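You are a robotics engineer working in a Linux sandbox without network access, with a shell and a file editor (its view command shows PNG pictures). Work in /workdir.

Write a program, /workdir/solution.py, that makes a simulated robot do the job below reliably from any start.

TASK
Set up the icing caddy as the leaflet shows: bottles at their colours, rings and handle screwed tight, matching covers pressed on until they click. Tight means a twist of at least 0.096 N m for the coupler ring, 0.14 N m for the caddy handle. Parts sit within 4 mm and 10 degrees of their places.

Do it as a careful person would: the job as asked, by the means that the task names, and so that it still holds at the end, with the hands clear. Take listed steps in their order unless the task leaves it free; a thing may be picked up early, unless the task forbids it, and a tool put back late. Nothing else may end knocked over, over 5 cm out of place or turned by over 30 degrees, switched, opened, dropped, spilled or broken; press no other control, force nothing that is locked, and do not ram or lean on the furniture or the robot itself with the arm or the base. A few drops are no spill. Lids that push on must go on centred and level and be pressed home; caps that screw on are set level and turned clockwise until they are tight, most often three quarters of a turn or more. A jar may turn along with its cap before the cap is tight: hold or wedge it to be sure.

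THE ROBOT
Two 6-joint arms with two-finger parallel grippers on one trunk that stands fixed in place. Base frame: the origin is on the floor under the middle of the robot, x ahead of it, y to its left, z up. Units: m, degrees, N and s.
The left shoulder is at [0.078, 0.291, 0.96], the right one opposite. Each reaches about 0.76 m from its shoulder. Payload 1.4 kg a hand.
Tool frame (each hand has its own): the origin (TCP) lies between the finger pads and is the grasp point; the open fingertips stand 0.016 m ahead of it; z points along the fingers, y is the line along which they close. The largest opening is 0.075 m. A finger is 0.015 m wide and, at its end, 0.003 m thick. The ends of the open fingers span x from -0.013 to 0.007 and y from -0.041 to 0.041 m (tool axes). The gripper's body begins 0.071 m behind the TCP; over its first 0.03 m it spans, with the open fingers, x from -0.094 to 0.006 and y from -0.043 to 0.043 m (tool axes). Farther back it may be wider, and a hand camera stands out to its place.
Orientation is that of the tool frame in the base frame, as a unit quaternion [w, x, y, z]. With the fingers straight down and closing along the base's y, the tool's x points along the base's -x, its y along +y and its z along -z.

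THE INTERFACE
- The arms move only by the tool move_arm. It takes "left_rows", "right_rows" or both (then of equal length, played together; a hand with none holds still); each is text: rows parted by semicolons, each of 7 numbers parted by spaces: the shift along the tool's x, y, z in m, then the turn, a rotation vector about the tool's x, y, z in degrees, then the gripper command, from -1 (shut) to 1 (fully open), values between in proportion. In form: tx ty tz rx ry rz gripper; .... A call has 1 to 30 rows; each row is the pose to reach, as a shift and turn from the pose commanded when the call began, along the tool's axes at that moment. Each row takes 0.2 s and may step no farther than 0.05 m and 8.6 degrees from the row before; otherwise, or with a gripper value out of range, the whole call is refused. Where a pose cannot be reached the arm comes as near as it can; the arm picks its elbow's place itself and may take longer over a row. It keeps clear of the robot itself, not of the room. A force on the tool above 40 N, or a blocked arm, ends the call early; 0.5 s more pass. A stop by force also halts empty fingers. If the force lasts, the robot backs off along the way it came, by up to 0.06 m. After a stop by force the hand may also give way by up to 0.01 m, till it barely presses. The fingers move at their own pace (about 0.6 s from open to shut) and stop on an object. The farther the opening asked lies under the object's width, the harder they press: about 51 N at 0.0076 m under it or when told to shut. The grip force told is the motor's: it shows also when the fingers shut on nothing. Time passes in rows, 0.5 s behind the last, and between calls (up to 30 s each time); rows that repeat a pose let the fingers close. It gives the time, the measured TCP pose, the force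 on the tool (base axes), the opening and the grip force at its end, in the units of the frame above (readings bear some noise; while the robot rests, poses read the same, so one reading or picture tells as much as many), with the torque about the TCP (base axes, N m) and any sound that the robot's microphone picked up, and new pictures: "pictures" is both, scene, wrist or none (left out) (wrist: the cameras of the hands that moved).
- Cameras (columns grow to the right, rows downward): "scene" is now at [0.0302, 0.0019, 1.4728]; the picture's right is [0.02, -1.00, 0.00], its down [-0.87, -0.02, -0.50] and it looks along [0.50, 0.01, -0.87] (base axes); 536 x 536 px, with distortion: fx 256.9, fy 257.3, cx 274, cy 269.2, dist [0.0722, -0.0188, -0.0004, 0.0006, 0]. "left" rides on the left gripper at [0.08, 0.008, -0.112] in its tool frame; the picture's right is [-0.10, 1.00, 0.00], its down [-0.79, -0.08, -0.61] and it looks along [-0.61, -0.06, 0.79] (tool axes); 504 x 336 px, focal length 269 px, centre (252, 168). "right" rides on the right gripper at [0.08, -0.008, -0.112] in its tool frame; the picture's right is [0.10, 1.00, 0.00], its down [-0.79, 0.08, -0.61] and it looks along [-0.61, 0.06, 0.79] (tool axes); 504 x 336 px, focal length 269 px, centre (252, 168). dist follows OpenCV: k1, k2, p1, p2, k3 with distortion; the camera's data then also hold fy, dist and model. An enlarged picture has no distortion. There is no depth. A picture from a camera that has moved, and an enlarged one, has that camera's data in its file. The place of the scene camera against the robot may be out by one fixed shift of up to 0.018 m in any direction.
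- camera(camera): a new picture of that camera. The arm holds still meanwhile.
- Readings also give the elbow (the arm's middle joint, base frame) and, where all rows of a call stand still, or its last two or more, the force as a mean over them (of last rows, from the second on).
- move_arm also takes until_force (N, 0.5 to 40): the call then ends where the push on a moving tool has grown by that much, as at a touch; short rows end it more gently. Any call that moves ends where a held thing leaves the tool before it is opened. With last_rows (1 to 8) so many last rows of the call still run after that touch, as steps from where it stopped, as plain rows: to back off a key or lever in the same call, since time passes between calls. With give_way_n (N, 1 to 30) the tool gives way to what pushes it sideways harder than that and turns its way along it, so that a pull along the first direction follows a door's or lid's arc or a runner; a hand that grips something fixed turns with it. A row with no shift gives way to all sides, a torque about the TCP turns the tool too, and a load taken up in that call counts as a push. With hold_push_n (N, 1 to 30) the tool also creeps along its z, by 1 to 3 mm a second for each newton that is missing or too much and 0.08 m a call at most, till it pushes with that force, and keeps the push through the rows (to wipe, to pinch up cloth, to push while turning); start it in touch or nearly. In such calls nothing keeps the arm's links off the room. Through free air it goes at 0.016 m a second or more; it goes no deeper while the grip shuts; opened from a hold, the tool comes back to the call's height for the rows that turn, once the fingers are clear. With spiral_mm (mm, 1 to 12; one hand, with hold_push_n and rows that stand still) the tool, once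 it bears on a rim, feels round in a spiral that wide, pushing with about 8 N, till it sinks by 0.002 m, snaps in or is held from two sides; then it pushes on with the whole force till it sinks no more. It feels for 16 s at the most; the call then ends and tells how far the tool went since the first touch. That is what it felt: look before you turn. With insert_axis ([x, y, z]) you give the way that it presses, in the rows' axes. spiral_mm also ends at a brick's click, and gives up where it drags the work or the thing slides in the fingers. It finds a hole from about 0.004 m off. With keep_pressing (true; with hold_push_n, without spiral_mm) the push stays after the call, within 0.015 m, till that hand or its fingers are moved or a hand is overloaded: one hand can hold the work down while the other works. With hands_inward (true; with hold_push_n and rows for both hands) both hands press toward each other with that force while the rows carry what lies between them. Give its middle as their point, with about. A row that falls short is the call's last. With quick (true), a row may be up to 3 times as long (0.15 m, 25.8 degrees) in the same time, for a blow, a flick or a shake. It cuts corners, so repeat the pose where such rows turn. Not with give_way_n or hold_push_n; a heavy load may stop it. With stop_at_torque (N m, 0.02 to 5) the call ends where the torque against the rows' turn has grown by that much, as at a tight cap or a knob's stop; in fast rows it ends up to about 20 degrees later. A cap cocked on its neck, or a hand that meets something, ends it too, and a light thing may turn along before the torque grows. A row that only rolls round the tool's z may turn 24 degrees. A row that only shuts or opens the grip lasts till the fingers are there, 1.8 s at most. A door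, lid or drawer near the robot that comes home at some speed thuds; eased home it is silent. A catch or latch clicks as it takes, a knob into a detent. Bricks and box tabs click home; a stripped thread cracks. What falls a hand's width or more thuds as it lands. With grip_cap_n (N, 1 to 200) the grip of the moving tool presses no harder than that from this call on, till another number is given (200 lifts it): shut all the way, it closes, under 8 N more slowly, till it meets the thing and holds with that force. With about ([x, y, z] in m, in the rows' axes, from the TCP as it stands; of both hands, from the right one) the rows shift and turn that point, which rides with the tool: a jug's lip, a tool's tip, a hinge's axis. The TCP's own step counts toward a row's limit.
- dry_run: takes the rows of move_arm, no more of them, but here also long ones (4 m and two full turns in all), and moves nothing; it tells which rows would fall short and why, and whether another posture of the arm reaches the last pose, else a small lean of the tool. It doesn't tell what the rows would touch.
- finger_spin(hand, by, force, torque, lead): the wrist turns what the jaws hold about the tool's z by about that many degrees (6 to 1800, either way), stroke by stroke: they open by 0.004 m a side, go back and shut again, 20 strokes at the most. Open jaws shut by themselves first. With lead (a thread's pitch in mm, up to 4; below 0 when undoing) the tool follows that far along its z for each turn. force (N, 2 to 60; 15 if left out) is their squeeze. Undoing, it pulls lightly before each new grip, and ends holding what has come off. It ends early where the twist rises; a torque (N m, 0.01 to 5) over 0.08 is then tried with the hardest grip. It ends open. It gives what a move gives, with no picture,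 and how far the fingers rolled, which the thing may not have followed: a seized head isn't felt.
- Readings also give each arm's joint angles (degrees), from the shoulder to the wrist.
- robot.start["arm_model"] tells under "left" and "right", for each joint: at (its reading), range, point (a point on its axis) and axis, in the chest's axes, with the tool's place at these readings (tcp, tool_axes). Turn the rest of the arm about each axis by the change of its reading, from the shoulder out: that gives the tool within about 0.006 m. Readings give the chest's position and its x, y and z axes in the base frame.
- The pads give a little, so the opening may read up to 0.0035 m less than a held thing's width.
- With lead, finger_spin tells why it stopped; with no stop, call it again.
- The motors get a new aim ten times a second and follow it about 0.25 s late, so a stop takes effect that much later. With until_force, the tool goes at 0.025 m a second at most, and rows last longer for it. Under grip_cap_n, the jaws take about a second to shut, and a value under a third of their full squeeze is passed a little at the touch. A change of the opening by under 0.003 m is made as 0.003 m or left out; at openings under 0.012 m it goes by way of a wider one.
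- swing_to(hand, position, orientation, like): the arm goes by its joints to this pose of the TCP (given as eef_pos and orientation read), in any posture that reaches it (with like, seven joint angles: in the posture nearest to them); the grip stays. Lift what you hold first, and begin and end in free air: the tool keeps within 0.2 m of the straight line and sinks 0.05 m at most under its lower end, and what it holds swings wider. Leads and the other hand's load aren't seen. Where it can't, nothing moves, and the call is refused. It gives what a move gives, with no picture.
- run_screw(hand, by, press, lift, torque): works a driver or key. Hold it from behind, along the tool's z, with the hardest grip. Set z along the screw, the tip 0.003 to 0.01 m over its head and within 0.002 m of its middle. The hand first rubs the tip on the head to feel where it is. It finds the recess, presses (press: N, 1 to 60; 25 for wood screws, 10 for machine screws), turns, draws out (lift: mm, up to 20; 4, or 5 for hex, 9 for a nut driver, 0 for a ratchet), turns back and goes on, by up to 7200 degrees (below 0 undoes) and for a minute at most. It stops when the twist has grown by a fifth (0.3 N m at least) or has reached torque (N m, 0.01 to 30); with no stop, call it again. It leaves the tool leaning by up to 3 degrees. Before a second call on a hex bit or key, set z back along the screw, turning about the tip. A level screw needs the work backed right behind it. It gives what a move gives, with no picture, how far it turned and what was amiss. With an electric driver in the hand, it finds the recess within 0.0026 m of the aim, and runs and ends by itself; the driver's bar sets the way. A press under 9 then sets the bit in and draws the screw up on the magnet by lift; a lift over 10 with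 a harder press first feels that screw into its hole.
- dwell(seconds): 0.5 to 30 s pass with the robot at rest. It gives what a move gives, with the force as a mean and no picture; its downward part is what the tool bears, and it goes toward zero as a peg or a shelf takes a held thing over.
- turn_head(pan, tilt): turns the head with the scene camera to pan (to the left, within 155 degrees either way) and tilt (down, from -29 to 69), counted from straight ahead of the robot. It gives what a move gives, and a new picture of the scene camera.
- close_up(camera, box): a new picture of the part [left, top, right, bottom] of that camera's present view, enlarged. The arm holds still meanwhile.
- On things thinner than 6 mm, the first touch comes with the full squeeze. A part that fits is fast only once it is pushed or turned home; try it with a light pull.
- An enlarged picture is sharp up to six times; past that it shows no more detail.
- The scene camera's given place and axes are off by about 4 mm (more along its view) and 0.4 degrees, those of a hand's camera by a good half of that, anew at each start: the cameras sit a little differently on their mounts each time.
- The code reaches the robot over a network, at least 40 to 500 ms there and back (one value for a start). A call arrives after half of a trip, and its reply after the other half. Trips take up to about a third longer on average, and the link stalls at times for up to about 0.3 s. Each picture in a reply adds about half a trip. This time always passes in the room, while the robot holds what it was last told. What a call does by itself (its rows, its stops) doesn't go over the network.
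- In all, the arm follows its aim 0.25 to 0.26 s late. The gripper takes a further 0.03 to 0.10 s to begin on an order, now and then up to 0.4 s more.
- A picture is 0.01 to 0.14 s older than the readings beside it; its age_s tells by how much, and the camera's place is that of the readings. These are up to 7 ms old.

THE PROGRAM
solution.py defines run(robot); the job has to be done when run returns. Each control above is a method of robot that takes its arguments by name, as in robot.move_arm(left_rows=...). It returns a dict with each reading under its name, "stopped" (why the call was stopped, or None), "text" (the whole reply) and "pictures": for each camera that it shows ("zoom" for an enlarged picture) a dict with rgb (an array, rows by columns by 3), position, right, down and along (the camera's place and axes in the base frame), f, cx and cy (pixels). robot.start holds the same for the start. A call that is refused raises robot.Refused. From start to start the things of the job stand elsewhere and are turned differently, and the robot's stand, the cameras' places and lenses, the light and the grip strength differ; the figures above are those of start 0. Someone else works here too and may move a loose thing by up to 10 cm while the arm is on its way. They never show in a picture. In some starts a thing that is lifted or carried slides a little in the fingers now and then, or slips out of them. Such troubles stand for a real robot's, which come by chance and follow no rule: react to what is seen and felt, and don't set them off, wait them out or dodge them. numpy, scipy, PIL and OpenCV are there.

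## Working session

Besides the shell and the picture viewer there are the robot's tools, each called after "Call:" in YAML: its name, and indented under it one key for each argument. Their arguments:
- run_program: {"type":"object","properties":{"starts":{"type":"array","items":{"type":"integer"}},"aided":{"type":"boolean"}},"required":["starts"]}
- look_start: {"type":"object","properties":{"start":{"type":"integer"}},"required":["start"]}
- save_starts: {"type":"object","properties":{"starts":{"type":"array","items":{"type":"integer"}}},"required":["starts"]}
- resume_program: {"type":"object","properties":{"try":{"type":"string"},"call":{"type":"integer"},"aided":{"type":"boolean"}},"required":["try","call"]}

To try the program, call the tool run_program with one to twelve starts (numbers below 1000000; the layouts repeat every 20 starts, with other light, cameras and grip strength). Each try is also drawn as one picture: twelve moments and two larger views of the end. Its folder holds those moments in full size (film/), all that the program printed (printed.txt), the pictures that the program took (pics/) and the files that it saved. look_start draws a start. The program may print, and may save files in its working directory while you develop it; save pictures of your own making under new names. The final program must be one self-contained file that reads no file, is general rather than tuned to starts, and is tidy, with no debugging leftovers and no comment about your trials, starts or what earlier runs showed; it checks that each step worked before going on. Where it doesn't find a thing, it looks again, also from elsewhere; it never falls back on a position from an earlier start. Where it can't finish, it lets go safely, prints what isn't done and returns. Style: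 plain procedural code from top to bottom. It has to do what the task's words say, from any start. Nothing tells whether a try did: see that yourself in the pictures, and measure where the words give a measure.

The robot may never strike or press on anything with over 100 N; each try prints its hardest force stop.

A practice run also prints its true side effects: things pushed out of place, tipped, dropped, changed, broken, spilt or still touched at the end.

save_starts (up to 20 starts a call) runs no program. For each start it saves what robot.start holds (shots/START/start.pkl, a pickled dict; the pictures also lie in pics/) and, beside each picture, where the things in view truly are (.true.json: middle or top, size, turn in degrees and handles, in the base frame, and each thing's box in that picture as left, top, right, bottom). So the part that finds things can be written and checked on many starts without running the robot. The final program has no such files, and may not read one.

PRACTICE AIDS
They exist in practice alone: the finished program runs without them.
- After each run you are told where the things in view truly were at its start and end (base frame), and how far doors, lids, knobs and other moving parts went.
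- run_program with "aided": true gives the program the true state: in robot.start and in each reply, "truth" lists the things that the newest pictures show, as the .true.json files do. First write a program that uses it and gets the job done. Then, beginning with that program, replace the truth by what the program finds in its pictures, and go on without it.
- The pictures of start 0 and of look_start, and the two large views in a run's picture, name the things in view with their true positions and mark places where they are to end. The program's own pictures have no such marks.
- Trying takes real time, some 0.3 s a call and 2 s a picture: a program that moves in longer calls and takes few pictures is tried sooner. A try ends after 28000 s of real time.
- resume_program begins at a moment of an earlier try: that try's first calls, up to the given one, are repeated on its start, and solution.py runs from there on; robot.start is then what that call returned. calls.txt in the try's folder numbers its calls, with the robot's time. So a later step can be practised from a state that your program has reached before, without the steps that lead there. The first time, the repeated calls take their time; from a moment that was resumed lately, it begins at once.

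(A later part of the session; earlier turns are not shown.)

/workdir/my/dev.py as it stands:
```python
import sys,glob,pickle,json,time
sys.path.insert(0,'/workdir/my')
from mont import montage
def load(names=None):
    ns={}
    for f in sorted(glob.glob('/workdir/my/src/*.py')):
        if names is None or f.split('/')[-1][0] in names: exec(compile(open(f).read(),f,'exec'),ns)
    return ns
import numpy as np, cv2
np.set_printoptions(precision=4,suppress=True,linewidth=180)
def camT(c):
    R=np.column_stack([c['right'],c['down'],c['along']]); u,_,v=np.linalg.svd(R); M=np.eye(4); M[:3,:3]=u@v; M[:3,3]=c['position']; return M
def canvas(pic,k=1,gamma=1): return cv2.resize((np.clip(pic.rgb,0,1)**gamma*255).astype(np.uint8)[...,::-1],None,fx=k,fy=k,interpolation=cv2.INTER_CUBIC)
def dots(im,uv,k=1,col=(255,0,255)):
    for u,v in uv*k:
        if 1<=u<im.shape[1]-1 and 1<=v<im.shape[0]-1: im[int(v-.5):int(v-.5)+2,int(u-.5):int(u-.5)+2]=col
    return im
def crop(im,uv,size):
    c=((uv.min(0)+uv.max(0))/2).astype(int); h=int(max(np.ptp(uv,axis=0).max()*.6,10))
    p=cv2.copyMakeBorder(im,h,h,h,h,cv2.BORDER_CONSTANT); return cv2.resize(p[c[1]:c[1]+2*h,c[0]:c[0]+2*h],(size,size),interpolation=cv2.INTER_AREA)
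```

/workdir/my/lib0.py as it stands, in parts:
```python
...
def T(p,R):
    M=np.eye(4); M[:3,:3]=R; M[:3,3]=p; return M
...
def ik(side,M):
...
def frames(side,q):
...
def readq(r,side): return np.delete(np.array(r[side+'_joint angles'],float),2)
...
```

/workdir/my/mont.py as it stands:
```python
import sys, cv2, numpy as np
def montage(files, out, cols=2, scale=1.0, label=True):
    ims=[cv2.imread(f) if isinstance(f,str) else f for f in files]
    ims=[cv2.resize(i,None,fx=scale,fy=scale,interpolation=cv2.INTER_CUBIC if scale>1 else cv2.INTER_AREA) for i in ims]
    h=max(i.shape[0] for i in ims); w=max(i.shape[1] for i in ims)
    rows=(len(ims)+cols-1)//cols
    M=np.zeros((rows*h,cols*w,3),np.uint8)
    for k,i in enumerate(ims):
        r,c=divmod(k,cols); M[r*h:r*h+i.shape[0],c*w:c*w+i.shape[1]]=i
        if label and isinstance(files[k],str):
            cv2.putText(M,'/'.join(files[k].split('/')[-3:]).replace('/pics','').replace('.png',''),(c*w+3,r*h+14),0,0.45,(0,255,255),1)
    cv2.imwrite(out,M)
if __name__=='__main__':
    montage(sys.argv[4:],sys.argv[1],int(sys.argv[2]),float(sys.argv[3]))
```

```bash
cd /workdir && ls runs/004_start0 runs/004_start0/pics runs/003_start1/pics runs/006_start1/pics | head -120; cat runs/004_start0/pics/*1*zoom*.json | head -50
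```

```text
runs/003_start1/pics:
000_left.json
000_left.png
000_right.json
000_right.png
000_scene.json
000_scene.png
001_zoom.json
001_zoom.png
002_zoom.json
002_zoom.png
003_zoom.json
003_zoom.png
004_zoom.json
004_zoom.png
005_zoom.json
005_zoom.png
006_zoom.json
006_zoom.png
007_zoom.json
007_zoom.png
008_zoom.json
008_zoom.png

runs/004_start0:
calls.txt
film
film.png
pics
printed.txt
solution.py
truth.pkl

runs/004_start0/pics:
000_left.json
000_left.png
000_right.json
000_right.png
000_scene.json
000_scene.png
001_zoom.json
001_zoom.png
002_zoom.json
002_zoom.png

runs/006_start1/pics:
000_left.json
000_left.png
000_right.json
000_right.png
000_scene.json
000_scene.png
006_zoom.json
006_zoom.png
007_zoom.json
007_zoom.png
011_zoom.json
011_zoom.png
012_zoom.json
012_zoom.png
016_zoom.json
016_zoom.png
017_zoom.json
017_zoom.png
021_zoom.json
021_zoom.png
022_zoom.json
022_zoom.png
027_zoom.json
027_zoom.png
028_zoom.json
028_zoom.png
032_zoom.json
032_zoom.png
033_zoom.json
033_zoom.png
034_left.json
034_left.png
035_zoom.json
035_zoom.png
036_left.json
036_left.png
038_zoom.json
038_zoom.png
039_left.json
039_left.png
040_zoom.json
040_zoom.png
041_left.json
041_left.png
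042_zoom.json
042_zoom.png
044_left.json
044_left.png
045_zoom.json
045_zoom.png
051_left.json
051_left.png
052_zoom.json
052_zoom.png
054_left.json
054_left.png
056_zoom.json
056_zoom.png
059_left.json
059_left.png
060_zoom.json
060_zoom.png
062_left.json
062_left.png
064_zoom.json
064_zoom.png
066_left.json
066_left.png
067_zoom.json
067_zoom.png
070_left.json
070_left.png
071_zoom.json
071_zoom.png
{"position": [0.0302, 0.0019, 1.4728], "right": [0.0251, -0.9997, 0.0], "down": [-0.866, -0.0218, -0.4996], "along": [0.4994, 0.0126, -0.8663], "f": 818.6, "cx": 448.4, "cy": 324.4, "age_s": 0.043}
```

```bash
cd /workdir && python3 my/mont.py my/a.png 2 1.3 runs/003_start1/pics/001_zoom.png runs/003_start1/pics/002_zoom.png runs/004_start3/pics/001_zoom.png runs/004_start3/pics/002_zoom.png; python3 -c "
import cv2;print(cv2.imread('/workdir/my/a.png').shape)"; cat runs/004_start0/calls.txt; python3 -c "
import pickle;t=pickle.load(open('/workdir/runs/004_start0/truth.pkl','rb'));print(type(t),str(t)[:1500])"
```

```text
(1394, 1394, 3)
1 0.1 s close_up
2 0.4 s close_up
<class 'list'> [{'name': 'red icing bottle', 'centre': [0.289, 0.105, 0.774], 'size': [0.041, 0.041, 0.111], 'yaw': -170.0, 'tilt': 90, 'foot_top_z': [0.754, 0.795]}, {'name': 'icing tip', 'centre': [0.4, -0.177, 0.785], 'size': [0.027, 0.027, 0.038], 'yaw': 156.0, 'tilt': 0, 'foot_top_z': [0.766, 0.804]}, {'name': 'yellow icing bottle', 'centre': [0.53, 0.21, 0.821], 'size': [0.041, 0.041, 0.111], 'yaw': -90.0, 'tilt': 0, 'foot_top_z': [0.766, 0.877]}, {'name': 'icing tip', 'centre': [0.638, -0.114, 0.773], 'size': [0.027, 0.027, 0.038], 'yaw': 88.0, 'tilt': 0, 'foot_top_z': [0.754, 0.792]}, {'name': 'green icing bottle', 'centre': [0.53, 0.13, 0.821], 'size': [0.041, 0.041, 0.111], 'yaw': -90.0, 'tilt':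 0, 'foot_top_z': [0.766, 0.877]}, {'name': 'icing tip', 'centre': [0.321, -0.237, 0.773], 'size': [0.027, 0.027, 0.038], 'yaw': 104.0, 'tilt': 0, 'foot_top_z': [0.754, 0.792]}, {'name': 'blue icing bottle', 'centre': [0.335, 0.194, 0.809], 'size': [0.041, 0.041, 0.111], 'yaw': 139.0, 'tilt': 0, 'foot_top_z': [0.754, 0.865]}, {'name': 'icing tip', 'centre': [0.32, -0.324, 0.773], 'size': [0.027, 0.027, 0.038], 'yaw': 49.0, 'tilt': 0, 'foot_top_z': [0.754, 0.792]}, {'name': 'coupler ring', 'centre': [0.485, -0.15, 0.774], 'size': [0.037, 0.037, 0.017], 'yaw': -90.0, 'tilt': 0, 'foot_top_z': [0.766, 0.783]}, {'name': 'red tip cover', 'centre': [0.602, -0.302, 0.781], 'size': [0.031, 0.031, 0.04], 'yaw': 0.0, 'tilt': 89, 'foot_top_z': [0.765, 0.797]}, {'name': 'coupler ring', 'centre': [0.494,
```

View /workdir/my/a.png

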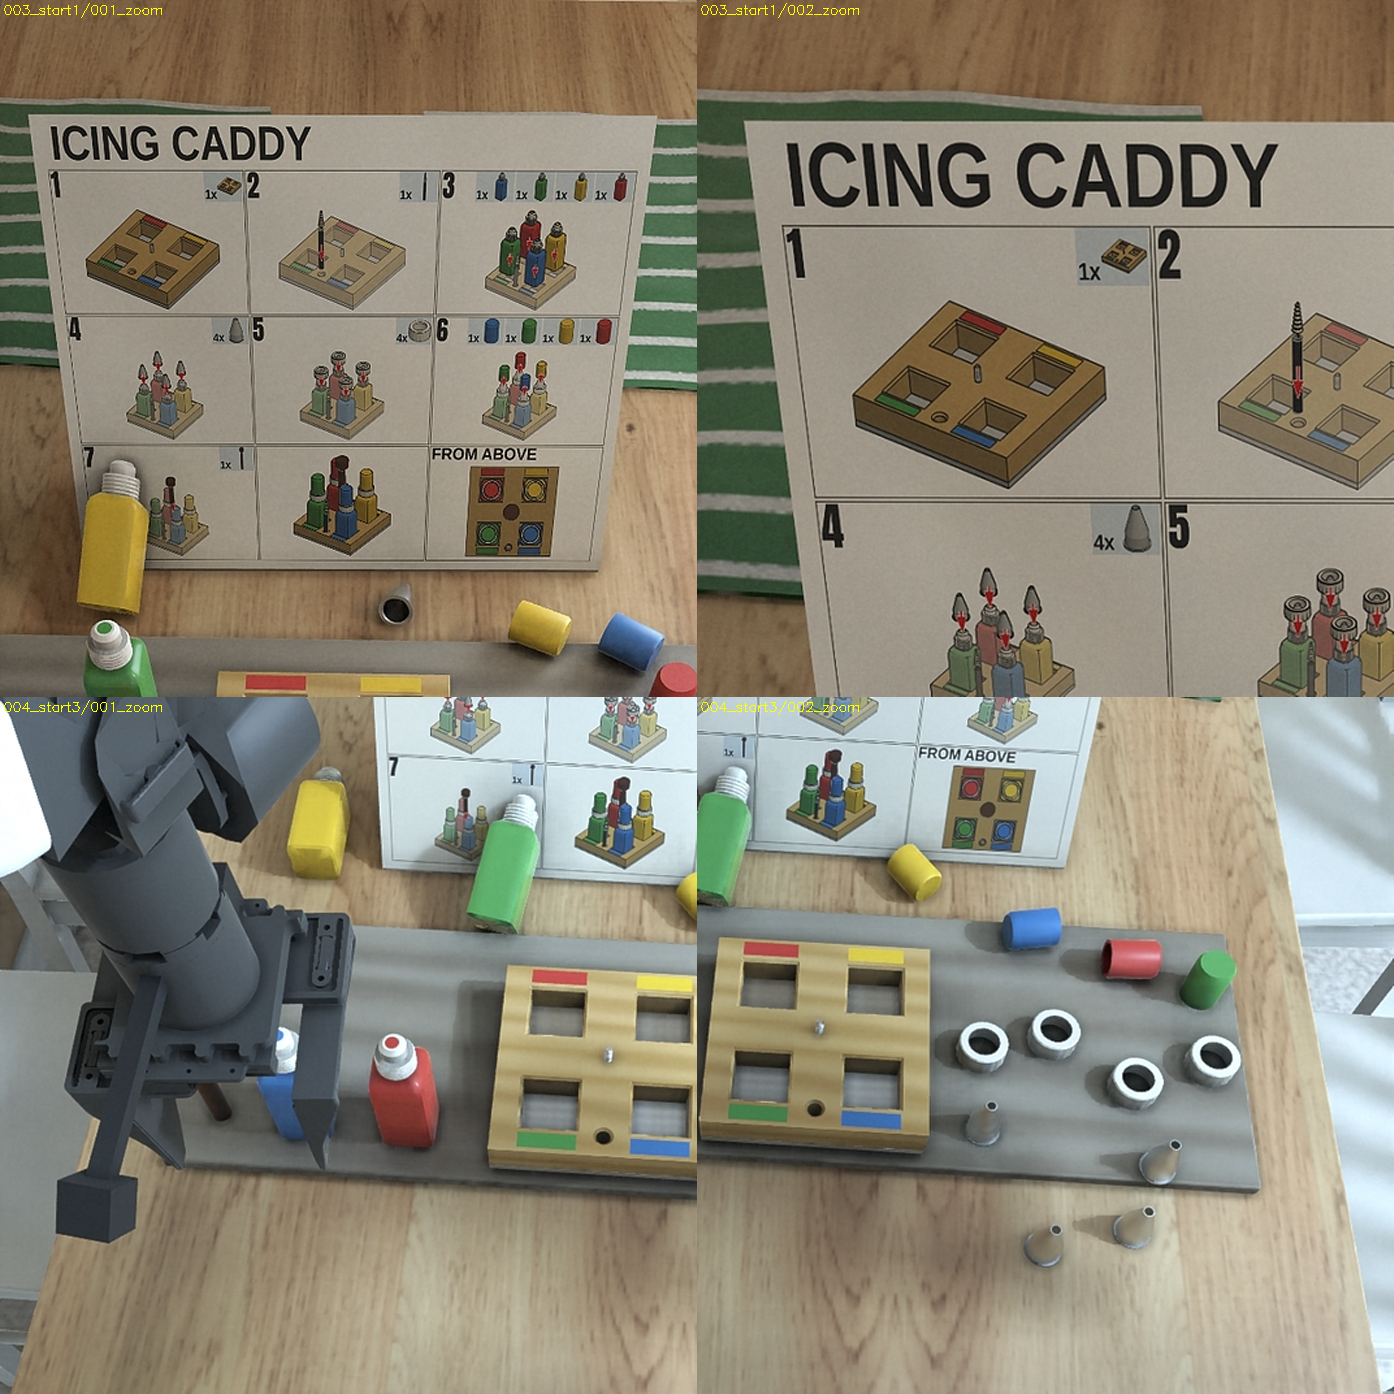

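```bash
cd /workdir && rm -f my/cal.pkl && cat my/e3.py; ls -la runs/*/log.pkl; cat > my/t.py <<'EOF'
from dev import *
import lib0
from lib0 import ik,readq,frames
def torque(side,q):
    M,pts,axs=frames(side,q); tau=np.zeros(6)
    coms=[(pts[1]+pts[2])/2,(pts[2]+pts[3])/2,(pts[3]+pts[4])/2,pts[4]+0.03*M[:3,2],pts[4]+0.09*M[:3,2]]; ms=[1.47,0.98,0.47,0.4,0.7]
    for k,(c,m) in enumerate(zip(coms,ms)):
        for j in range(k+2): tau[j]+=axs[j]@np.cross(c-pts[j],[0,0,-9.81*m])
    return tau
for run in ['005_start1','005_start8']:
    L=pickle.load(open(f'runs/{run}/log.pkl','rb'))
    for side in('left','right'):
        D=[];prev=None
        for n,k,r,cmd in L:
            if n!='move_arm' or side+'_rows' not in k: continue
            q=readq(r,side); qc=ik(side,cmd[side])
            if qc is None: continue
            M,pts,axs=frames(side,q); J=np.vstack([np.cross(axs,M[:3,3]-pts).T,axs.T])
            w=np.r_[r[side+'_contact_force'],r[side+'_ft_torque']]
            if prev is not None: D.append((q,qc-q,q-prev,torque(side,q),J.T@w))
            prev=q
        q,e,d,tau,tm=map(np.array,zip(*D))
        print(run,side,len(q))
        for j in range(6):
            ok=abs(d[:,j])>4
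            A=np.column_stack([np.sign(d[:,j]),tau[:,j],np.ones(len(q))])[ok]
            x=np.linalg.lstsq(A,e[ok,j],rcond=None)[0]
            B=np.column_stack([np.radians(e[:,j]),tau[:,j],np.ones(len(q))]); y=np.linalg.lstsq(B,tm[:,j],rcond=None)[0]
            print('  j',j,'band,tau,const',x.round(3),'res',(e[ok,j]-A@x).std().round(3),'tau range',tau[:,j].min().round(1),tau[:,j].max().round(1),'| kp',y.round(2),(tm[:,j]-B@y).std().round(2))
EOF
cd /workdir && python3 my/t.py
```

```text
def goq(side,M,**k):
    a,b=ik(side,g.cmd[side]),ik(side,M); n=int(abs(b-a).max()/3.5)+1
    return rows(side,[fk(side,a+(b-a)*i/n) for i in range(1,n+1)],**k)
def run(robot):
    init(robot)
    try:
        for side,s in(('left',1),('right',-1)):
            home=g.cmd[side].copy()
            goq(side,T(home[:3,3]+[0.03,0,0.07],tool(0,25)))
            M=T([0.47,0.05*s,0.98],tool(-30*s,35)); goq(side,M); q0=ik(side,M)
            for d in [0,0,.2,.4,.6,.8,1,1.2,1.4,1.6,1.8,2,2,2,1.8,1.6,1.4,1.2,1,.8,.6,.4,.2,0,-.2,-.4,0,0.4,0.8,3,3,0,0]:
                r=go(side,fk(side,q0+d))
            call('dwell',seconds=3); call('dwell',seconds=5)
            M=T([0.30,0.14*s,0.82],tool(-30*s,25)); goq(side,T([0.30,0.14*s,1.0],tool(-30*s,25)),grip=-1); go(side,M)
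            for dz in list(np.arange(0.035,0.1,0.005))+[0.09,0.08,0.07,0.06,0.05,0]:
                r=rows(side,[T(M[:3,3]-[0,0,dz],M[:3,:3])]*3)
                if r[side+'_contact_force'][2]>30 or r['stopped']: break
            go(side,M); go(side,T([0.30,0.14*s,1.0],tool(-30*s,25))); goq(side,home,grip=1)
    finally: save()
-rw-r--r-- 1 agent agent 52044036 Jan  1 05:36 runs/005_start1/log.pkl
-rw-r--r-- 1 agent agent 52042453 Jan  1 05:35 runs/005_start8/log.pkl
-rw-r--r-- 1 agent agent 31047020 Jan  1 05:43 runs/006_start1/log.pkl
-rw-r--r-- 1 agent agent    78951 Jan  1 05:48 runs/007_start15/log.pkl
-rw-r--r-- 1 agent agent   481864 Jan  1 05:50 runs/008_start15/log.pkl
005_start1 left 24
  j 0 band,tau,const [0.256 0.    0.084] res 0.08 tau range 0.0 0.0 | kp [-19.27   0.     0.03] 0.18
  j 1 band,tau,const [ 0.659 -0.075  0.597] res 0.267 tau range 4.6 11.2 | kp [18.11  0.08 -0.67] 0.33
  j 2 band,tau,const [ 0.265  0.739 -3.824] res 0.461 tau range 5.0 5.7 | kp [-55.19  -0.92   5.05] 0.63
  j 3 band,tau,const [ 0.183 -0.205  0.048] res 0.356 tau range 0.0 0.6 | kp [17.99 -1.3   0.44] 0.63
  j 4 band,tau,const [ 0.325 -1.107  0.041] res 0.173 tau range -0.2 0.3 | kp [-2.03 -0.32  0.02] 0.07
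  j 5 band,tau,const [0.449 0.    0.028] res 0.104 tau range -0.0 0.0 | kp [-5.41  0.    0.  ] 0.07
005_start1 right 24
  j 0 band,tau,const [0.28  0.    0.008] res 0.095 tau range 0.0 0.0 | kp [-8.18  0.   -0.02] 0.31
  j 1 band,tau,const [0.491 0.029 0.057] res 0.406 tau range 4.6 11.8 | kp [33.87  0.06 -0.45] 0.33
  j 2 band,tau,const [ 0.275  1.5   -8.583] res 0.439 tau range 5.1 5.9 | kp [-89.45   0.79  -4.34] 0.69
  j 3 band,tau,const [ 0.186 -1.058  0.639] res 0.346 tau range 0.0 0.8 | kp [55.97 -0.85  0.65] 0.75
  j 4 band,tau,const [ 0.472 -0.512  0.089] res 0.116 tau range -0.3 0.3 | kp [-0.02 -0.02  0.03] 0.1
  j 5 band,tau,const [ 0.48  -0.    -0.007] res 0.131 tau range -0.0 0.0 | kp [-3.59 -0.   -0.06] 0.09
005_start8 left 24
  j 0 band,tau,const [0.243 0.    0.022] res 0.089 tau range 0.0 0.0 | kp [-11.12   0.     0.04] 0.22
  j 1 band,tau,const [ 0.693 -0.048  0.631] res 0.316 tau range 4.6 11.5 | kp [37.79 -0.02  0.23] 0.28
  j 2 band,tau,const [ 0.396  0.268 -1.853] res 0.487 tau range 5.1 5.8 | kp [-94.15   0.7   -4.34] 0.7
  j 3 band,tau,const [0.307 0.371 0.078] res 0.322 tau range 0.0 0.7 | kp [100.56   0.25  -0.54] 0.7
  j 4 band,tau,const [ 0.45  -0.934  0.035] res 0.12 tau range -0.2 0.3 | kp [ 1.66  0.14 -0.02] 0.08
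  j 5 band,tau,const [ 0.515 -0.     0.081] res 0.146 tau range -0.0 0.0 | kp [-4.05  0.    0.02] 0.12
005_start8 right 24
  j 0 band,tau,const [ 0.238  0.    -0.023] res 0.102 tau range 0.0 0.0 | kp [0.23 0.   0.03] 0.28
  j 1 band,tau,const [ 0.496 -0.081  0.86 ] res 0.511 tau range 4.5 10.7 | kp [26.66  0.04 -0.26] 0.3
  j 2 band,tau,const [ 0.759 -1.778  9.489] res 0.511 tau range 5.1 5.9 | kp [-59.76  -1.06   5.65] 0.68
  j 3 band,tau,const [ 0.245 -0.158  0.24 ] res 0.367 tau range 0.0 0.8 | kp [55.16 -0.31  0.12] 0.67
  j 4 band,tau,const [ 0.389 -0.256  0.005] res 0.169 tau range -0.2 0.3 | kp [ 2.83 -0.02 -0.01] 0.11
  j 5 band,tau,const [ 0.329 -0.    -0.04 ] res 0.169 tau range -0.0 0.0 | kp [-7.01  0.   -0.02] 0.09
```

```bash
cd /workdir && cat > my/t.py <<'EOF'
from dev import *
import lib0
from lib0 import ik,readq,frames
L=pickle.load(open(f'runs/008_start15/log.pkl','rb'))
side='left'
np.set_printoptions(precision=2,suppress=True,linewidth=200)
for i,(n,k,r,cmd) in enumerate(L[:62]):
    q=readq(r,side); qc=ik(side,cmd[side])
    M,pts,axs=frames(side,q); J=np.vstack([np.cross(axs,M[:3,3]-pts).T,axs.T])
    w=np.r_[r.get(side+'_mean force',r[side+'_contact_force']),r[side+'_ft_torque']]
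    print(i,round(r['t'],1),qc.round(1),(qc-q).round(2),np.round(w[:3],1),np.round(w[3:],2),((np.array(r[side+'_eef_pos'])-cmd[side][:3,3])*1000).round(1))
print(L[5][2]['text'])
EOF
python3 my/t.py
```

```text
0 1.5 [ 30.2  -5.3  90.9  72.4 102.3  27.8] [ 0.29 -0.78 -0.28 -0.69  0.57  0.3 ] [-0.4  1.7 -2.2] [-0.01  0.05 -0.01] [-2.   1.6 -5.8]
1 4.1 [31.6 23.7 79.9 41.3 90.9  1.3] [ 0.17  0.72 -0.35 -1.16 -0.2  -0.22] [-3.4  2.2 -0.5] [0.05 0.03 0.04] [-4.2  4.6  1.6]
2 5.0 [31.6 23.7 79.9 41.3 90.9  1.3] [ 0.17  0.72 -0.35 -0.86 -0.3  -0.22] [-1.4  1.2 -0.2] [ 0.04 -0.02  0.03] [-3.3  4.   1.9]
3 6.0 [31.6 23.7 79.9 41.3 90.9  1.3] [ 0.17  0.72 -0.35 -0.86 -0.3  -0.22] [-1.4  1.3 -0.6] [ 0.03  0.03 -0.02] [-3.3  4.   2. ]
4 7.0 [31.8 23.9 80.1 41.5 91.1  1.5] [ 0.17  0.62 -0.15 -0.46 -0.1  -0.02] [-0.6  0.   0.2] [ 0.04  0.04 -0.03] [-1.4  2.5  3.6]
5 8.0 [32.  24.1 80.3 41.7 91.3  1.7] [ 0.17  0.72  0.05 -0.16 -0.    0.08] [-2.8  1.8 -0.6] [-0.05  0.    0.01] [0.3 1.7 6. ]
6 9.0 [32.2 24.3 80.5 41.9 91.5  1.9] [0.27 0.72 0.25 0.04 0.3  0.18] [1.2 0.6 0.8] [ 0.01  0.02 -0.02] [1.8 1.2 7.7]
7 10.0 [32.4 24.5 80.7 42.1 91.7  2.1] [ 0.17  0.92 -0.05  0.24  0.2   0.38] [ 1.1 -0.8  1. ] [-0.01 -0.01 -0.01] [1.  1.  7.2]
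8 11.1 [32.6 24.7 80.9 42.3 91.9  2.3] [ 0.17  0.92 -0.05  0.34  0.1   0.18] [-2.   1.3  0.2] [-0.02 -0.01 -0.01] [1.8 0.9 7.2]
9 12.1 [32.8 24.9 81.1 42.5 92.1  2.5] [0.27 0.72 0.15 0.34 0.2  0.38] [ 1.5 -0.8  1.4] [0.02 0.03 0.02] [2.4 0.9 6.9]
10 13.1 [33.  25.1 81.3 42.7 92.3  2.7] [ 0.37  0.72 -0.05  0.24  0.4   0.48] [-2.2  0.9 -0.4] [ 0.02  0.   -0.01] [1.9 1.2 6. ]
11 14.1 [33.2 25.3 81.5 42.9 92.5  2.9] [ 0.17  0.92 -0.15  0.44  0.2   0.28] [0.9 0.1 0.8] [-0.01  0.01 -0.06] [1.6 0.  6.7]
12 15.1 [33.4 25.5 81.7 43.1 92.7  3.1] [ 0.37  0.92 -0.05  0.44  0.5   0.48] [-0.1  1.1  0.3] [-0.05  0.06 -0.01] [2.5 0.9 7.2]
13 16.1 [33.6 25.7 81.9 43.3 92.9  3.3] [0.27 0.82 0.05 0.64 0.5  0.18] [ 2.5 -0.2  0.7] [-0.06  0.03  0.  ] [ 2.6 -0.7  7.4]
14 17.1 [33.6 25.7 81.9 43.3 92.9  3.3] [0.27 0.82 0.05 0.54 0.5  0.18] [0.5 0.2 0.6] [ 0.    0.   -0.02] [ 2.5 -0.9  7.2]
15 18.1 [33.6 25.7 81.9 43.3 92.9  3.3] [0.27 0.82 0.05 0.54 0.5  0.18] [ 0.4 -0.   0.8] [-0.03  0.04 -0.03] [ 2.4 -0.9  7.1]
16 19.1 [33.4 25.5 81.7 43.1 92.7  3.1] [ 0.07  0.52 -0.15  0.34  0.4  -0.02] [0.3 0.5 0.6] [0.   0.02 0.01] [ 0.4 -0.7  3.9]
17 20.1 [33.2 25.3 81.5 42.9 92.5  2.9] [-0.03  0.32 -0.35  0.14  0.1  -0.22] [ 0.5  0.9 -0.2] [0.   0.   0.05] [-1.5 -0.5  0.9]
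18 21.0 [33.  25.1 81.3 42.7 92.3  2.7] [-0.13  0.22 -0.55  0.04 -0.   -0.42] [-0.7  0.1  0.4] [0.   0.04 0.04] [-2.4  0.4 -1.7]
19 22.0 [32.8 24.9 81.1 42.5 92.1  2.5] [-0.23  0.02 -0.75  0.04 -0.   -0.22] [ 0.4 -0.7 -0.5] [0.02 0.01 0.04] [-3.2  0.3 -4. ]
20 23.0 [32.6 24.7 80.9 42.3 91.9  2.3] [-0.33 -0.18 -0.75 -0.26 -0.2  -0.32] [-2.1  1.3 -2.1] [-0.01  0.    0.  ] [-4.4  0.3 -6.2]
21 24.0 [32.4 24.5 80.7 42.1 91.7  2.1] [-0.33 -0.38 -0.95 -0.16 -0.3  -0.52] [-1.1 -0.6 -0.8] [-0.01  0.04  0.02] [-4.6  0.9 -8.6]
22 25.0 [32.2 24.3 80.5 41.9 91.5  1.9] [-0.33 -0.58 -0.85 -0.26 -0.3  -0.22] [-0.8 -0.8 -1. ] [ 0.01 -0.02  0.03] [-4.7  0.6 -9.8]
23 26.2 [32.  24.1 80.3 41.7 91.3  1.7] [-0.23 -0.68 -0.35 -0.16 -0.1  -0.22] [-0.7  0.5 -1. ] [0.01 0.01 0.02] [-2.6 -0.2 -8.1]
24 27.2 [31.8 23.9 80.1 41.5 91.1  1.5] [-0.33 -0.78 -0.55 -0.16 -0.3  -0.42] [ 0.3 -0.6 -0.7] [-0.01  0.01  0.02] [-3.6 -0.1 -9.8]
25 28.2 [31.6 23.7 79.9 41.3 90.9  1.3] [-0.33 -0.88 -0.45 -0.36 -0.4  -0.12] [ 1.4 -1.4  0.2] [ 0.01  0.02 -0.01] [ -3.6   0.1 -10.3]
26 29.2 [31.4 23.5 79.7 41.1 90.7  1.1] [-0.23 -0.88 -0.55 -0.56 -0.2  -0.32] [-0.8  0.7 -2.3] [0.05 0.   0.  ] [ -4.5   0.7 -11.1]
27 30.2 [31.2 23.3 79.5 40.9 90.5  0.9] [-0.33 -0.78 -0.55 -0.46 -0.4  -0.22] [ 0.   0.  -0.4] [ 0.    0.   -0.02] [ -4.2   0.1 -10.9]
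28 31.2 [31.6 23.7 79.9 41.3 90.9  1.3] [-0.03 -0.38 -0.15 -0.06 -0.1   0.18] [ 1.  -0.2  0.3] [0.02 0.   0.01] [-0.7  0.4 -4.1]
29 32.1 [32.  24.1 80.3 41.7 91.3  1.7] [0.17 0.02 0.15 0.34 0.3  0.08] [1.4 0.1 1.2] [-0.01 -0.01 -0.05] [ 2.2 -0.8  1.5]
30 33.2 [32.4 24.5 80.7 42.1 91.7  2.1] [ 0.17  0.32 -0.45  0.64  0.3   0.28] [-0.6  1.5 -0.9] [-0.05 -0.02 -0.06] [1.  0.4 1.4]
31 34.4 [34.6 26.7 82.9 44.3 93.9  4.3] [0.17 0.72 0.45 0.44 0.6  0.38] [ 1.6  0.1 -0.2] [-0.04  0.02 -0.05] [ 3.4 -2.   8.7]
32 35.4 [34.6 26.7 82.9 44.3 93.9  4.3] [0.17 0.72 0.45 0.44 0.6  0.38] [0.4 0.3 0.8] [-0.01 -0.03 -0.01] [ 3.3 -2.   8.4]
33 36.6 [31.6 23.7 79.9 41.3 90.9  1.3] [-0.33 -0.88 -1.25 -0.16 -0.4  -0.32] [ 1.1 -1.1 -0.1] [0.02 0.02 0.05] [ -5.7   1.6 -15. ]
34 37.5 [31.6 23.7 79.9 41.3 90.9  1.3] [-0.23 -0.78 -1.25 -0.06 -0.4  -0.32] [-0.1 -0.4 -1. ] [ 0.02  0.03 -0.01] [ -4.7   2.1 -14.2]
35 41.3 [31.6 23.7 79.9 41.3 90.9  1.3] [-0.13 -0.78 -1.15 -0.06 -0.4  -0.32] [ 0.1 -0.5 -0.8] [0.02 0.02 0.03] [ -4.4   2.1 -13.7]
36 47.2 [31.6 23.7 79.9 41.3 90.9  1.3] [-0.13 -0.78 -1.15 -0.06 -0.4  -0.32] [ 0.2 -0.4 -0.8] [ 0.02  0.07 -0.02] [ -4.1   2.  -12.8]
37 50.0 [ 34.1  -9.8 109.8  55.   91.7   3.7] [ 0.32 -0.57  0.74  0.29  0.34  0.34] [ 1.5 -0.7  0.6] [-0.02 -0.04  0.03] [ 3.8 -1.4  1.7]
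38 52.0 [ 34.1   3.9 141.3   9.8  91.7   3.7] [ 0.12  0.78  0.74 -0.96  0.24  0.04] [ 1.4 -0.6  1.4] [0.06 0.05 0.  ] [ 2.1 -1.7  5.7]
39 53.4 [ 34.1  11.  144.4  -0.3  91.7   3.7] [ 0.02  1.09  0.2  -0.83  0.14  0.04] [ 0.2 -0.3  1.1] [ 0.03  0.05 -0.02] [ 0.8 -0.7  4.8]
40 54.8 [ 34.1  12.1 144.7  -1.8  91.7   3.7] [ 0.02  0.92  0.23 -0.9   0.14  0.04] [ 0.1 -0.2  1.6] [0.04 0.01 0.03] [ 0.9 -1.   4.3]
41 56.2 [ 34.1  13.3 145.   -3.3  91.7   3.7] [ 0.02  0.79  0.44 -0.97  0.14  0.04] [-0.1 -0.4  1.1] [0.03 0.   0.  ] [ 1.7 -1.3  4.3]
42 57.6 [ 34.1  14.5 145.3  -4.7  91.7   3.7] [ 0.12  0.57  0.52 -0.84  0.14  0.04] [ 0.1 -0.   1.3] [0.03 0.07 0.01] [ 2.3 -1.4  3.7]
43 59.0 [ 34.1  15.7 145.6  -6.2  91.7   3.7] [ 0.12  1.39  0.68 -1.71  0.14  0.04] [-1.9  1.1  9.7] [ 0.06  0.1  -0.01] [ 2.6 -1.7  7. ]
44 60.4 [ 34.1  16.9 145.8  -7.7  91.7   3.7] [ 0.02  2.63  0.9  -3.07  0.14  0.04] [-4.1  2.7 17.8] [0.09 0.13 0.02] [ 2.4 -1.9 11.7]
45 61.8 [ 34.1  18.2 146.   -9.1  91.7   3.7] [ 0.02  3.79  1.   -4.34  0.14  0.04] [-6.4  4.8 24.4] [0.1  0.18 0.02] [ 2.3 -1.7 16.5]
46 63.2 [ 34.1  19.5 146.2 -10.6  91.7   3.7] [ 0.02  4.78  1.17 -5.69  0.14  0.04] [-9.1  5.9 31.9] [0.13 0.19 0.02] [ 1.9 -1.1 20.3]
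47 64.4 [ 34.1   3.9 141.3   9.8  91.7   3.7] [ 0.12 -0.22 -0.36  0.04  0.24  0.24] [ 0.7 -0.7 -0.8] [-0.02 -0.02 -0.03] [-2.3  1.9 -2.5]
48 66.5 [ 34.1  -9.8 109.8  55.   91.7   3.7] [ 0.22 -0.87 -0.16  0.29  0.24  0.34] [ 0.6  0.2 -1.9] [-0.05 -0.05 -0.04] [ 1.4 -0.1 -4.3]
49 68.6 [25.7  6.4 94.8 78.6 89.5 25.7] [-0.33  0.56 -0.47  0.06 -0.52  0.47] [-1.6  1.7 -1.6] [ 0.03 -0.02 -0.04] [-1.9  1.   0.1]
50 70.5 [25.7  6.4 94.8 78.6 89.5 25.7] [-0.13  0.36 -0.27 -0.04 -0.22  0.37] [-2.2  0.2 -0.5] [ 0.02 -0.02 -0.02] [-1.   1.   0.2]
51 75.3 [25.7  6.4 94.8 78.6 89.5 25.7] [-0.03  0.36 -0.27  0.06 -0.22  0.37] [-1.1  0.  -0.3] [ 0.01 -0.01 -0.03] [-0.7  0.9  0.3]
52 76.3 [25.7  6.4 94.8 78.6 89.5 25.7] [-0.03  0.36 -0.17  0.06 -0.22  0.37] [-1.2  0.3 -0.6] [ 0.02  0.01 -0.02] [-0.6  0.9  0.3]
53 77.3 [25.7  6.4 94.8 78.6 89.5 25.7] [-0.03  0.36 -0.17  0.06 -0.22  0.37] [-1.4  0.7 -0.7] [ 0.03 -0.01 -0.04] [-0.6  0.9  0.4]
54 78.3 [25.7  6.4 94.8 78.6 89.5 25.7] [-0.03  0.36 -0.17  0.06 -0.22  0.37] [-1.8  0.3 -1.6] [ 0.04  0.01 -0.07] [-0.6  0.9  0.4]
55 79.2 [25.7  6.4 94.8 78.6 89.5 25.7] [-0.03  0.36 -0.17  0.06 -0.22  0.37] [-1.6  0.4 -1.1] [ 0.02 -0.05  0.  ] [-0.5  0.9  0.4]
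56 80.5 [25.7  6.4 94.8 78.6 89.5 25.7] [-0.03  0.36 -0.17  0.06 -0.22  0.37] [-1.8  1.2 -1.3] [ 0.03 -0.03 -0.07] [-0.5  0.9  0.4]
57 81.5 [25.7  6.4 94.8 78.6 89.5 25.7] [-0.03  0.36 -0.17  0.06 -0.22  0.37] [-1.   0.5 -0.7] [ 0.02 -0.03 -0.03] [-0.5  1.   0.5]
58 82.7 [25.7  6.4 94.8 78.6 89.5 25.7] [-0.03  0.36 -0.17  0.06 -0.22  0.37] [-1.5  0.7 -1.2] [0.02 0.01 0.03] [-0.5  1.   0.6]
59 83.7 [25.7  6.4 94.8 78.6 89.5 25.7] [-0.03  0.36 -0.17  0.06 -0.22  0.37] [-1.8  0.1 -0.5] [ 0.01 -0.05 -0.03] [-0.5  1.   0.6]
60 84.6 [25.7  6.4 94.8 78.6 89.5 25.7] [-0.03  0.36 -0.17  0.06 -0.22  0.37] [-0.5  0.1 -0.6] [ 0.   -0.02 -0.02] [-0.4  1.   0.6]
61 85.6 [25.7  6.4 94.8 78.6 89.5 25.7] [-0.03  0.36 -0.17  0.06 -0.22  0.37] [-0.7 -0.1  0.1] [ 0.   -0.02  0.02] [-0.4  1.   0.6]
t: 8.0
left_eef_pos: [0.4664, 0.0512, 0.9797]
left_orientation: [0.286, 0.245, 0.923, -0.074]
left_contact_force: [-2.8, 1.8, -0.6]
left_ft_torque: [-0.05, 0.0, 0.01]
left_gripper_width: 0.075
left_grip_force: 0.0
left_joint angles: [31.8, 23.4, 0.0, 80.3, 41.9, 91.3, 1.6]
left_elbow: [0.166, 0.234, 1.202]
right_eef_pos: [0.2707, -0.4546, 0.9907]
right_orientation: [-0.002, 0.001, 1.0, -0.005]
right_contact_force: [-0.1, 0.0, 0.2]
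right_ft_torque: [0.01, 0.0, -0.02]
right_gripper_width: 0.075
right_grip_force: 0.0
right_joint angles: [-30.9, 5.5, 0.0, 96.4, 78.0, 90.6, -30.8]
right_elbow: [0.0989, -0.3231, 1.223]
left joints allow a turn about the tool's z of: [120.0, -120.0]
chest position: [-0.0001, 0.0, 0.9601]
chest axes: [[1.0, 0.0, 0.0], [0.0, 1.0, 0.0], [0.0, 0.0, 1.0]]
head pan, tilt: [-1.1, 52.4]
```

```bash
cd /workdir && df -h . | tail -1; free -g | head -2; python3 - <<'EOF'
import pickle
s=pickle.load(open('shots/3/start.pkl','rb'))
print(s.keys())
for k,v in s['pictures'].items(): print(k,{a:b for a,b in v.items() if a!='rgb'})
print(s['arm_model']['left'])
import numpy as np
for i in range(20):
    s=pickle.load(open(f'shots/{i}/start.pkl','rb'))
    print(i,s['left_eef_pos'],s['right_eef_pos'],s['head pan, tilt'],[round(s['pictures'][c]['f']) for c in('scene','left','right')],s['pictures']['scene']['position'],s['pictures']['scene']['rgb'].shape,s['pictures']['left']['rgb'].shape)
EOF
python3 my/mont.py my/a.png 5 0.6 $(for i in $(seq 0 19); do echo shots/$i/pics/000_scene.png; done)
```

```text
/dev/vda        252G  2.1G   80G   3% /
               total        used        free      shared  buff/cache   available
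Mem:               3           0           3           0           0           3
dict_keys(['stopped', 'text', 't', 'left_eef_pos', 'left_orientation', 'left_contact_force', 'left_ft_torque', 'left_gripper_width', 'left_grip_force', 'left_joint angles', 'left_elbow', 'right_eef_pos', 'right_orientation', 'right_contact_force', 'right_ft_torque', 'right_gripper_width', 'right_grip_force', 'right_joint angles', 'right_elbow', 'chest position', 'chest axes', 'head pan, tilt', 'pictures', 'arm_model'])
scene {'position': array([0.0222, 0.0051, 1.4662]), 'right': array([ 0.0749, -0.9972,  0.    ]), 'down': array([-0.9059, -0.0681, -0.4181]), 'along': array([ 0.4169,  0.0313, -0.9084]), 'f': 246.6, 'cx': 274.0, 'cy': 269.2, 'fy': 247.1, 'dist': array([ 0.0722, -0.0188, -0.0004,  0.0006,  0.    ]), 'model': 'radial', 'age_s': 0.123}
right {'position': array([ 0.1931, -0.4537,  1.104 ]), 'right': array([-0.0935,  0.9956, -0.0108]), 'down': array([0.7868, 0.0806, 0.6118]), 'along': array([ 0.6099,  0.0487, -0.791 ]), 'f': 269.3, 'cx': 252.0, 'cy': 168.0, 'age_s': 0.108}
left {'position': array([0.2018, 0.1865, 1.1059]), 'right': array([ 0.1047,  0.9945, -0.0031]), 'down': array([ 0.7967, -0.082 ,  0.5989]), 'along': array([ 0.5953, -0.0652, -0.8009]), 'f': 269.3, 'cx': 252.0, 'cy': 168.0, 'age_s': 0.114}
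{'at': [24.67, 4.68, 0.01, 97.12, 79.09, 89.5, 24.33], 'range': [[-148.0, 173.0], [-88.0, 118.0], [0.0, 0.0], [2.0, 175.0], [-88.0, 88.0], [2.0, 178.0], [-118.0, 118.0]], 'point': [[0.06, 0.3, -0.0409], [0.0782, 0.2916, 0.0], [0.0782, 0.2916, 0.0], [0.0977, 0.2826, 0.2631], [0.3268, 0.1774, 0.2718], [0.3617, 0.1614, 0.1972], [0.3252, 0.1779, 0.1625]], 'axis': [[0.0, 0.0, -1.0], [0.4174, 0.9087, 0.0], [0.0, 0.0, 0.0], [0.4174, 0.9087, 0.0], [0.4174, 0.9087, 0.0], [0.9086, -0.4174, -0.0154], [0.0176, 0.0016, 0.9998]], 'slides': [False, False, False, False, False, False, False], 'tcp': [0.2788, 0.1779, 0.0323], 'tool_axes': [[-0.9998, 0.006, 0.0176], [0.0059, 1.0, -0.0017], [-0.0176, -0.0016, -0.9998]]}
0 [0.2964, 0.1567, 0.9927] [0.2677, -0.4542, 1.0316] [1.4, 60.0] [257, 269, 269] [0.0302 0.0019 1.4728] (536, 536, 3) (336, 504, 3)
1 [0.2416, 0.4864, 0.9911] [0.2814, -0.4368, 0.9896] [0.9, 64.4] [240, 269, 269] [2.3700e-02 1.1000e-03 1.4673e+00] (536, 536, 3) (336, 504, 3)
2 [0.3037, 0.2537, 0.9924] [0.2927, -0.4133, 1.0153] [12.9, 62.6] [238, 269, 269] [0.0246 0.0162 1.4696] (536, 536, 3) (336, 504, 3)
3 [0.2791, 0.1778, 0.9921] [0.2722, -0.4476, 0.9918] [4.3, 65.3] [247, 269, 269] [0.0222 0.0051 1.4662] (536, 536, 3) (336, 504, 3)
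4 [0.2908, 0.1615, 1.0294] [0.2725, -0.4494, 0.9902] [3.6, 50.4] [242, 269, 269] [0.0428 0.0056 1.4868] (536, 536, 3) (336, 504, 3)
5 [0.2649, 0.4568, 0.99] [0.2608, -0.4686, 0.9919] [1.8, 68.8] [218, 269, 269] [0.0169 0.002  1.4623] (536, 536, 3) (336, 504, 3)
6 [0.3111, 0.1188, 0.9935] [0.2545, -0.4746, 0.9932] [-2.6, 61.1] [210, 269, 269] [ 0.0286 -0.0034  1.4714] (536, 536, 3) (336, 504, 3)
7 [0.3334, 0.2137, 0.993] [0.283, -0.4351, 0.9907] [-0.2, 68.8] [210, 269, 269] [ 1.6900e-02 -3.0000e-04  1.4622e+00] (536, 536, 3) (336, 504, 3)
8 [0.2558, 0.4733, 0.9921] [0.2701, -0.4523, 0.99] [5.1, 57.7] [232, 269, 269] [0.0332 0.0071 1.4761] (536, 536, 3) (336, 504, 3)
9 [0.3048, 0.1349, 0.9933] [0.2689, -0.4538, 0.9903] [10.3, 56.7] [202, 269, 269] [0.0336 0.0144 1.4775] (536, 536, 3) (336, 504, 3)
10 [0.2909, 0.1646, 0.9927] [0.2746, -0.4461, 0.9903] [-4.0, 68.8] [219, 269, 269] [ 0.0168 -0.0043  1.4622] (536, 536, 3) (336, 504, 3)
11 [0.3011, 0.1431, 0.9928] [0.2613, -0.4678, 0.9942] [0.6, 57.3] [218, 269, 269] [3.4000e-02 8.0000e-04 1.4766e+00] (536, 536, 3) (336, 504, 3)
12 [0.2863, 0.1695, 0.9929] [0.27, -0.4514, 0.9907] [1.5, 57.3] [232, 269, 269] [0.0339 0.0021 1.4765] (536, 536, 3) (336, 504, 3)
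13 [0.3312, 0.2158, 0.9935] [0.2744, -0.4491, 0.9919] [4.2, 62.9] [225, 269, 269] [0.0258 0.0052 1.4691] (536, 536, 3) (336, 504, 3)
14 [0.2578, 0.0879, 0.9935] [0.261, -0.4683, 0.9911] [-8.4, 63.4] [211, 269, 269] [ 0.0246 -0.0104  1.4686] (536, 536, 3) (336, 504, 3)
15 [0.2878, 0.1677, 0.9934] [0.2707, -0.4547, 0.9907] [-1.1, 52.4] [270, 269, 269] [ 0.0404 -0.0017  1.4837] (536, 536, 3) (336, 504, 3)
16 [0.2818, 0.1785, 1.0324] [0.2741, -0.4509, 0.9914] [-4.6, 56.8] [255, 269, 269] [ 0.0344 -0.0065  1.4772] (536, 536, 3) (336, 504, 3)
17 [0.3186, 0.2351, 0.9926] [0.2909, -0.4169, 0.9906] [13.3, 55.3] [255, 269, 269] [0.0345 0.0191 1.4794] (536, 536, 3) (336, 504, 3)
18 [0.2668, 0.066, 0.9936] [0.2451, -0.4867, 1.0294] [-11.8, 64.5] [256, 269, 269] [ 0.022  -0.0142  1.4671] (536, 536, 3) (336, 504, 3)
19 [0.2919, 0.1604, 0.9935] [0.2707, -0.4573, 0.991] [-2.0, 48.4] [208, 269, 269] [ 0.0452 -0.0032  1.49  ] (536, 536, 3) (336, 504, 3)
```

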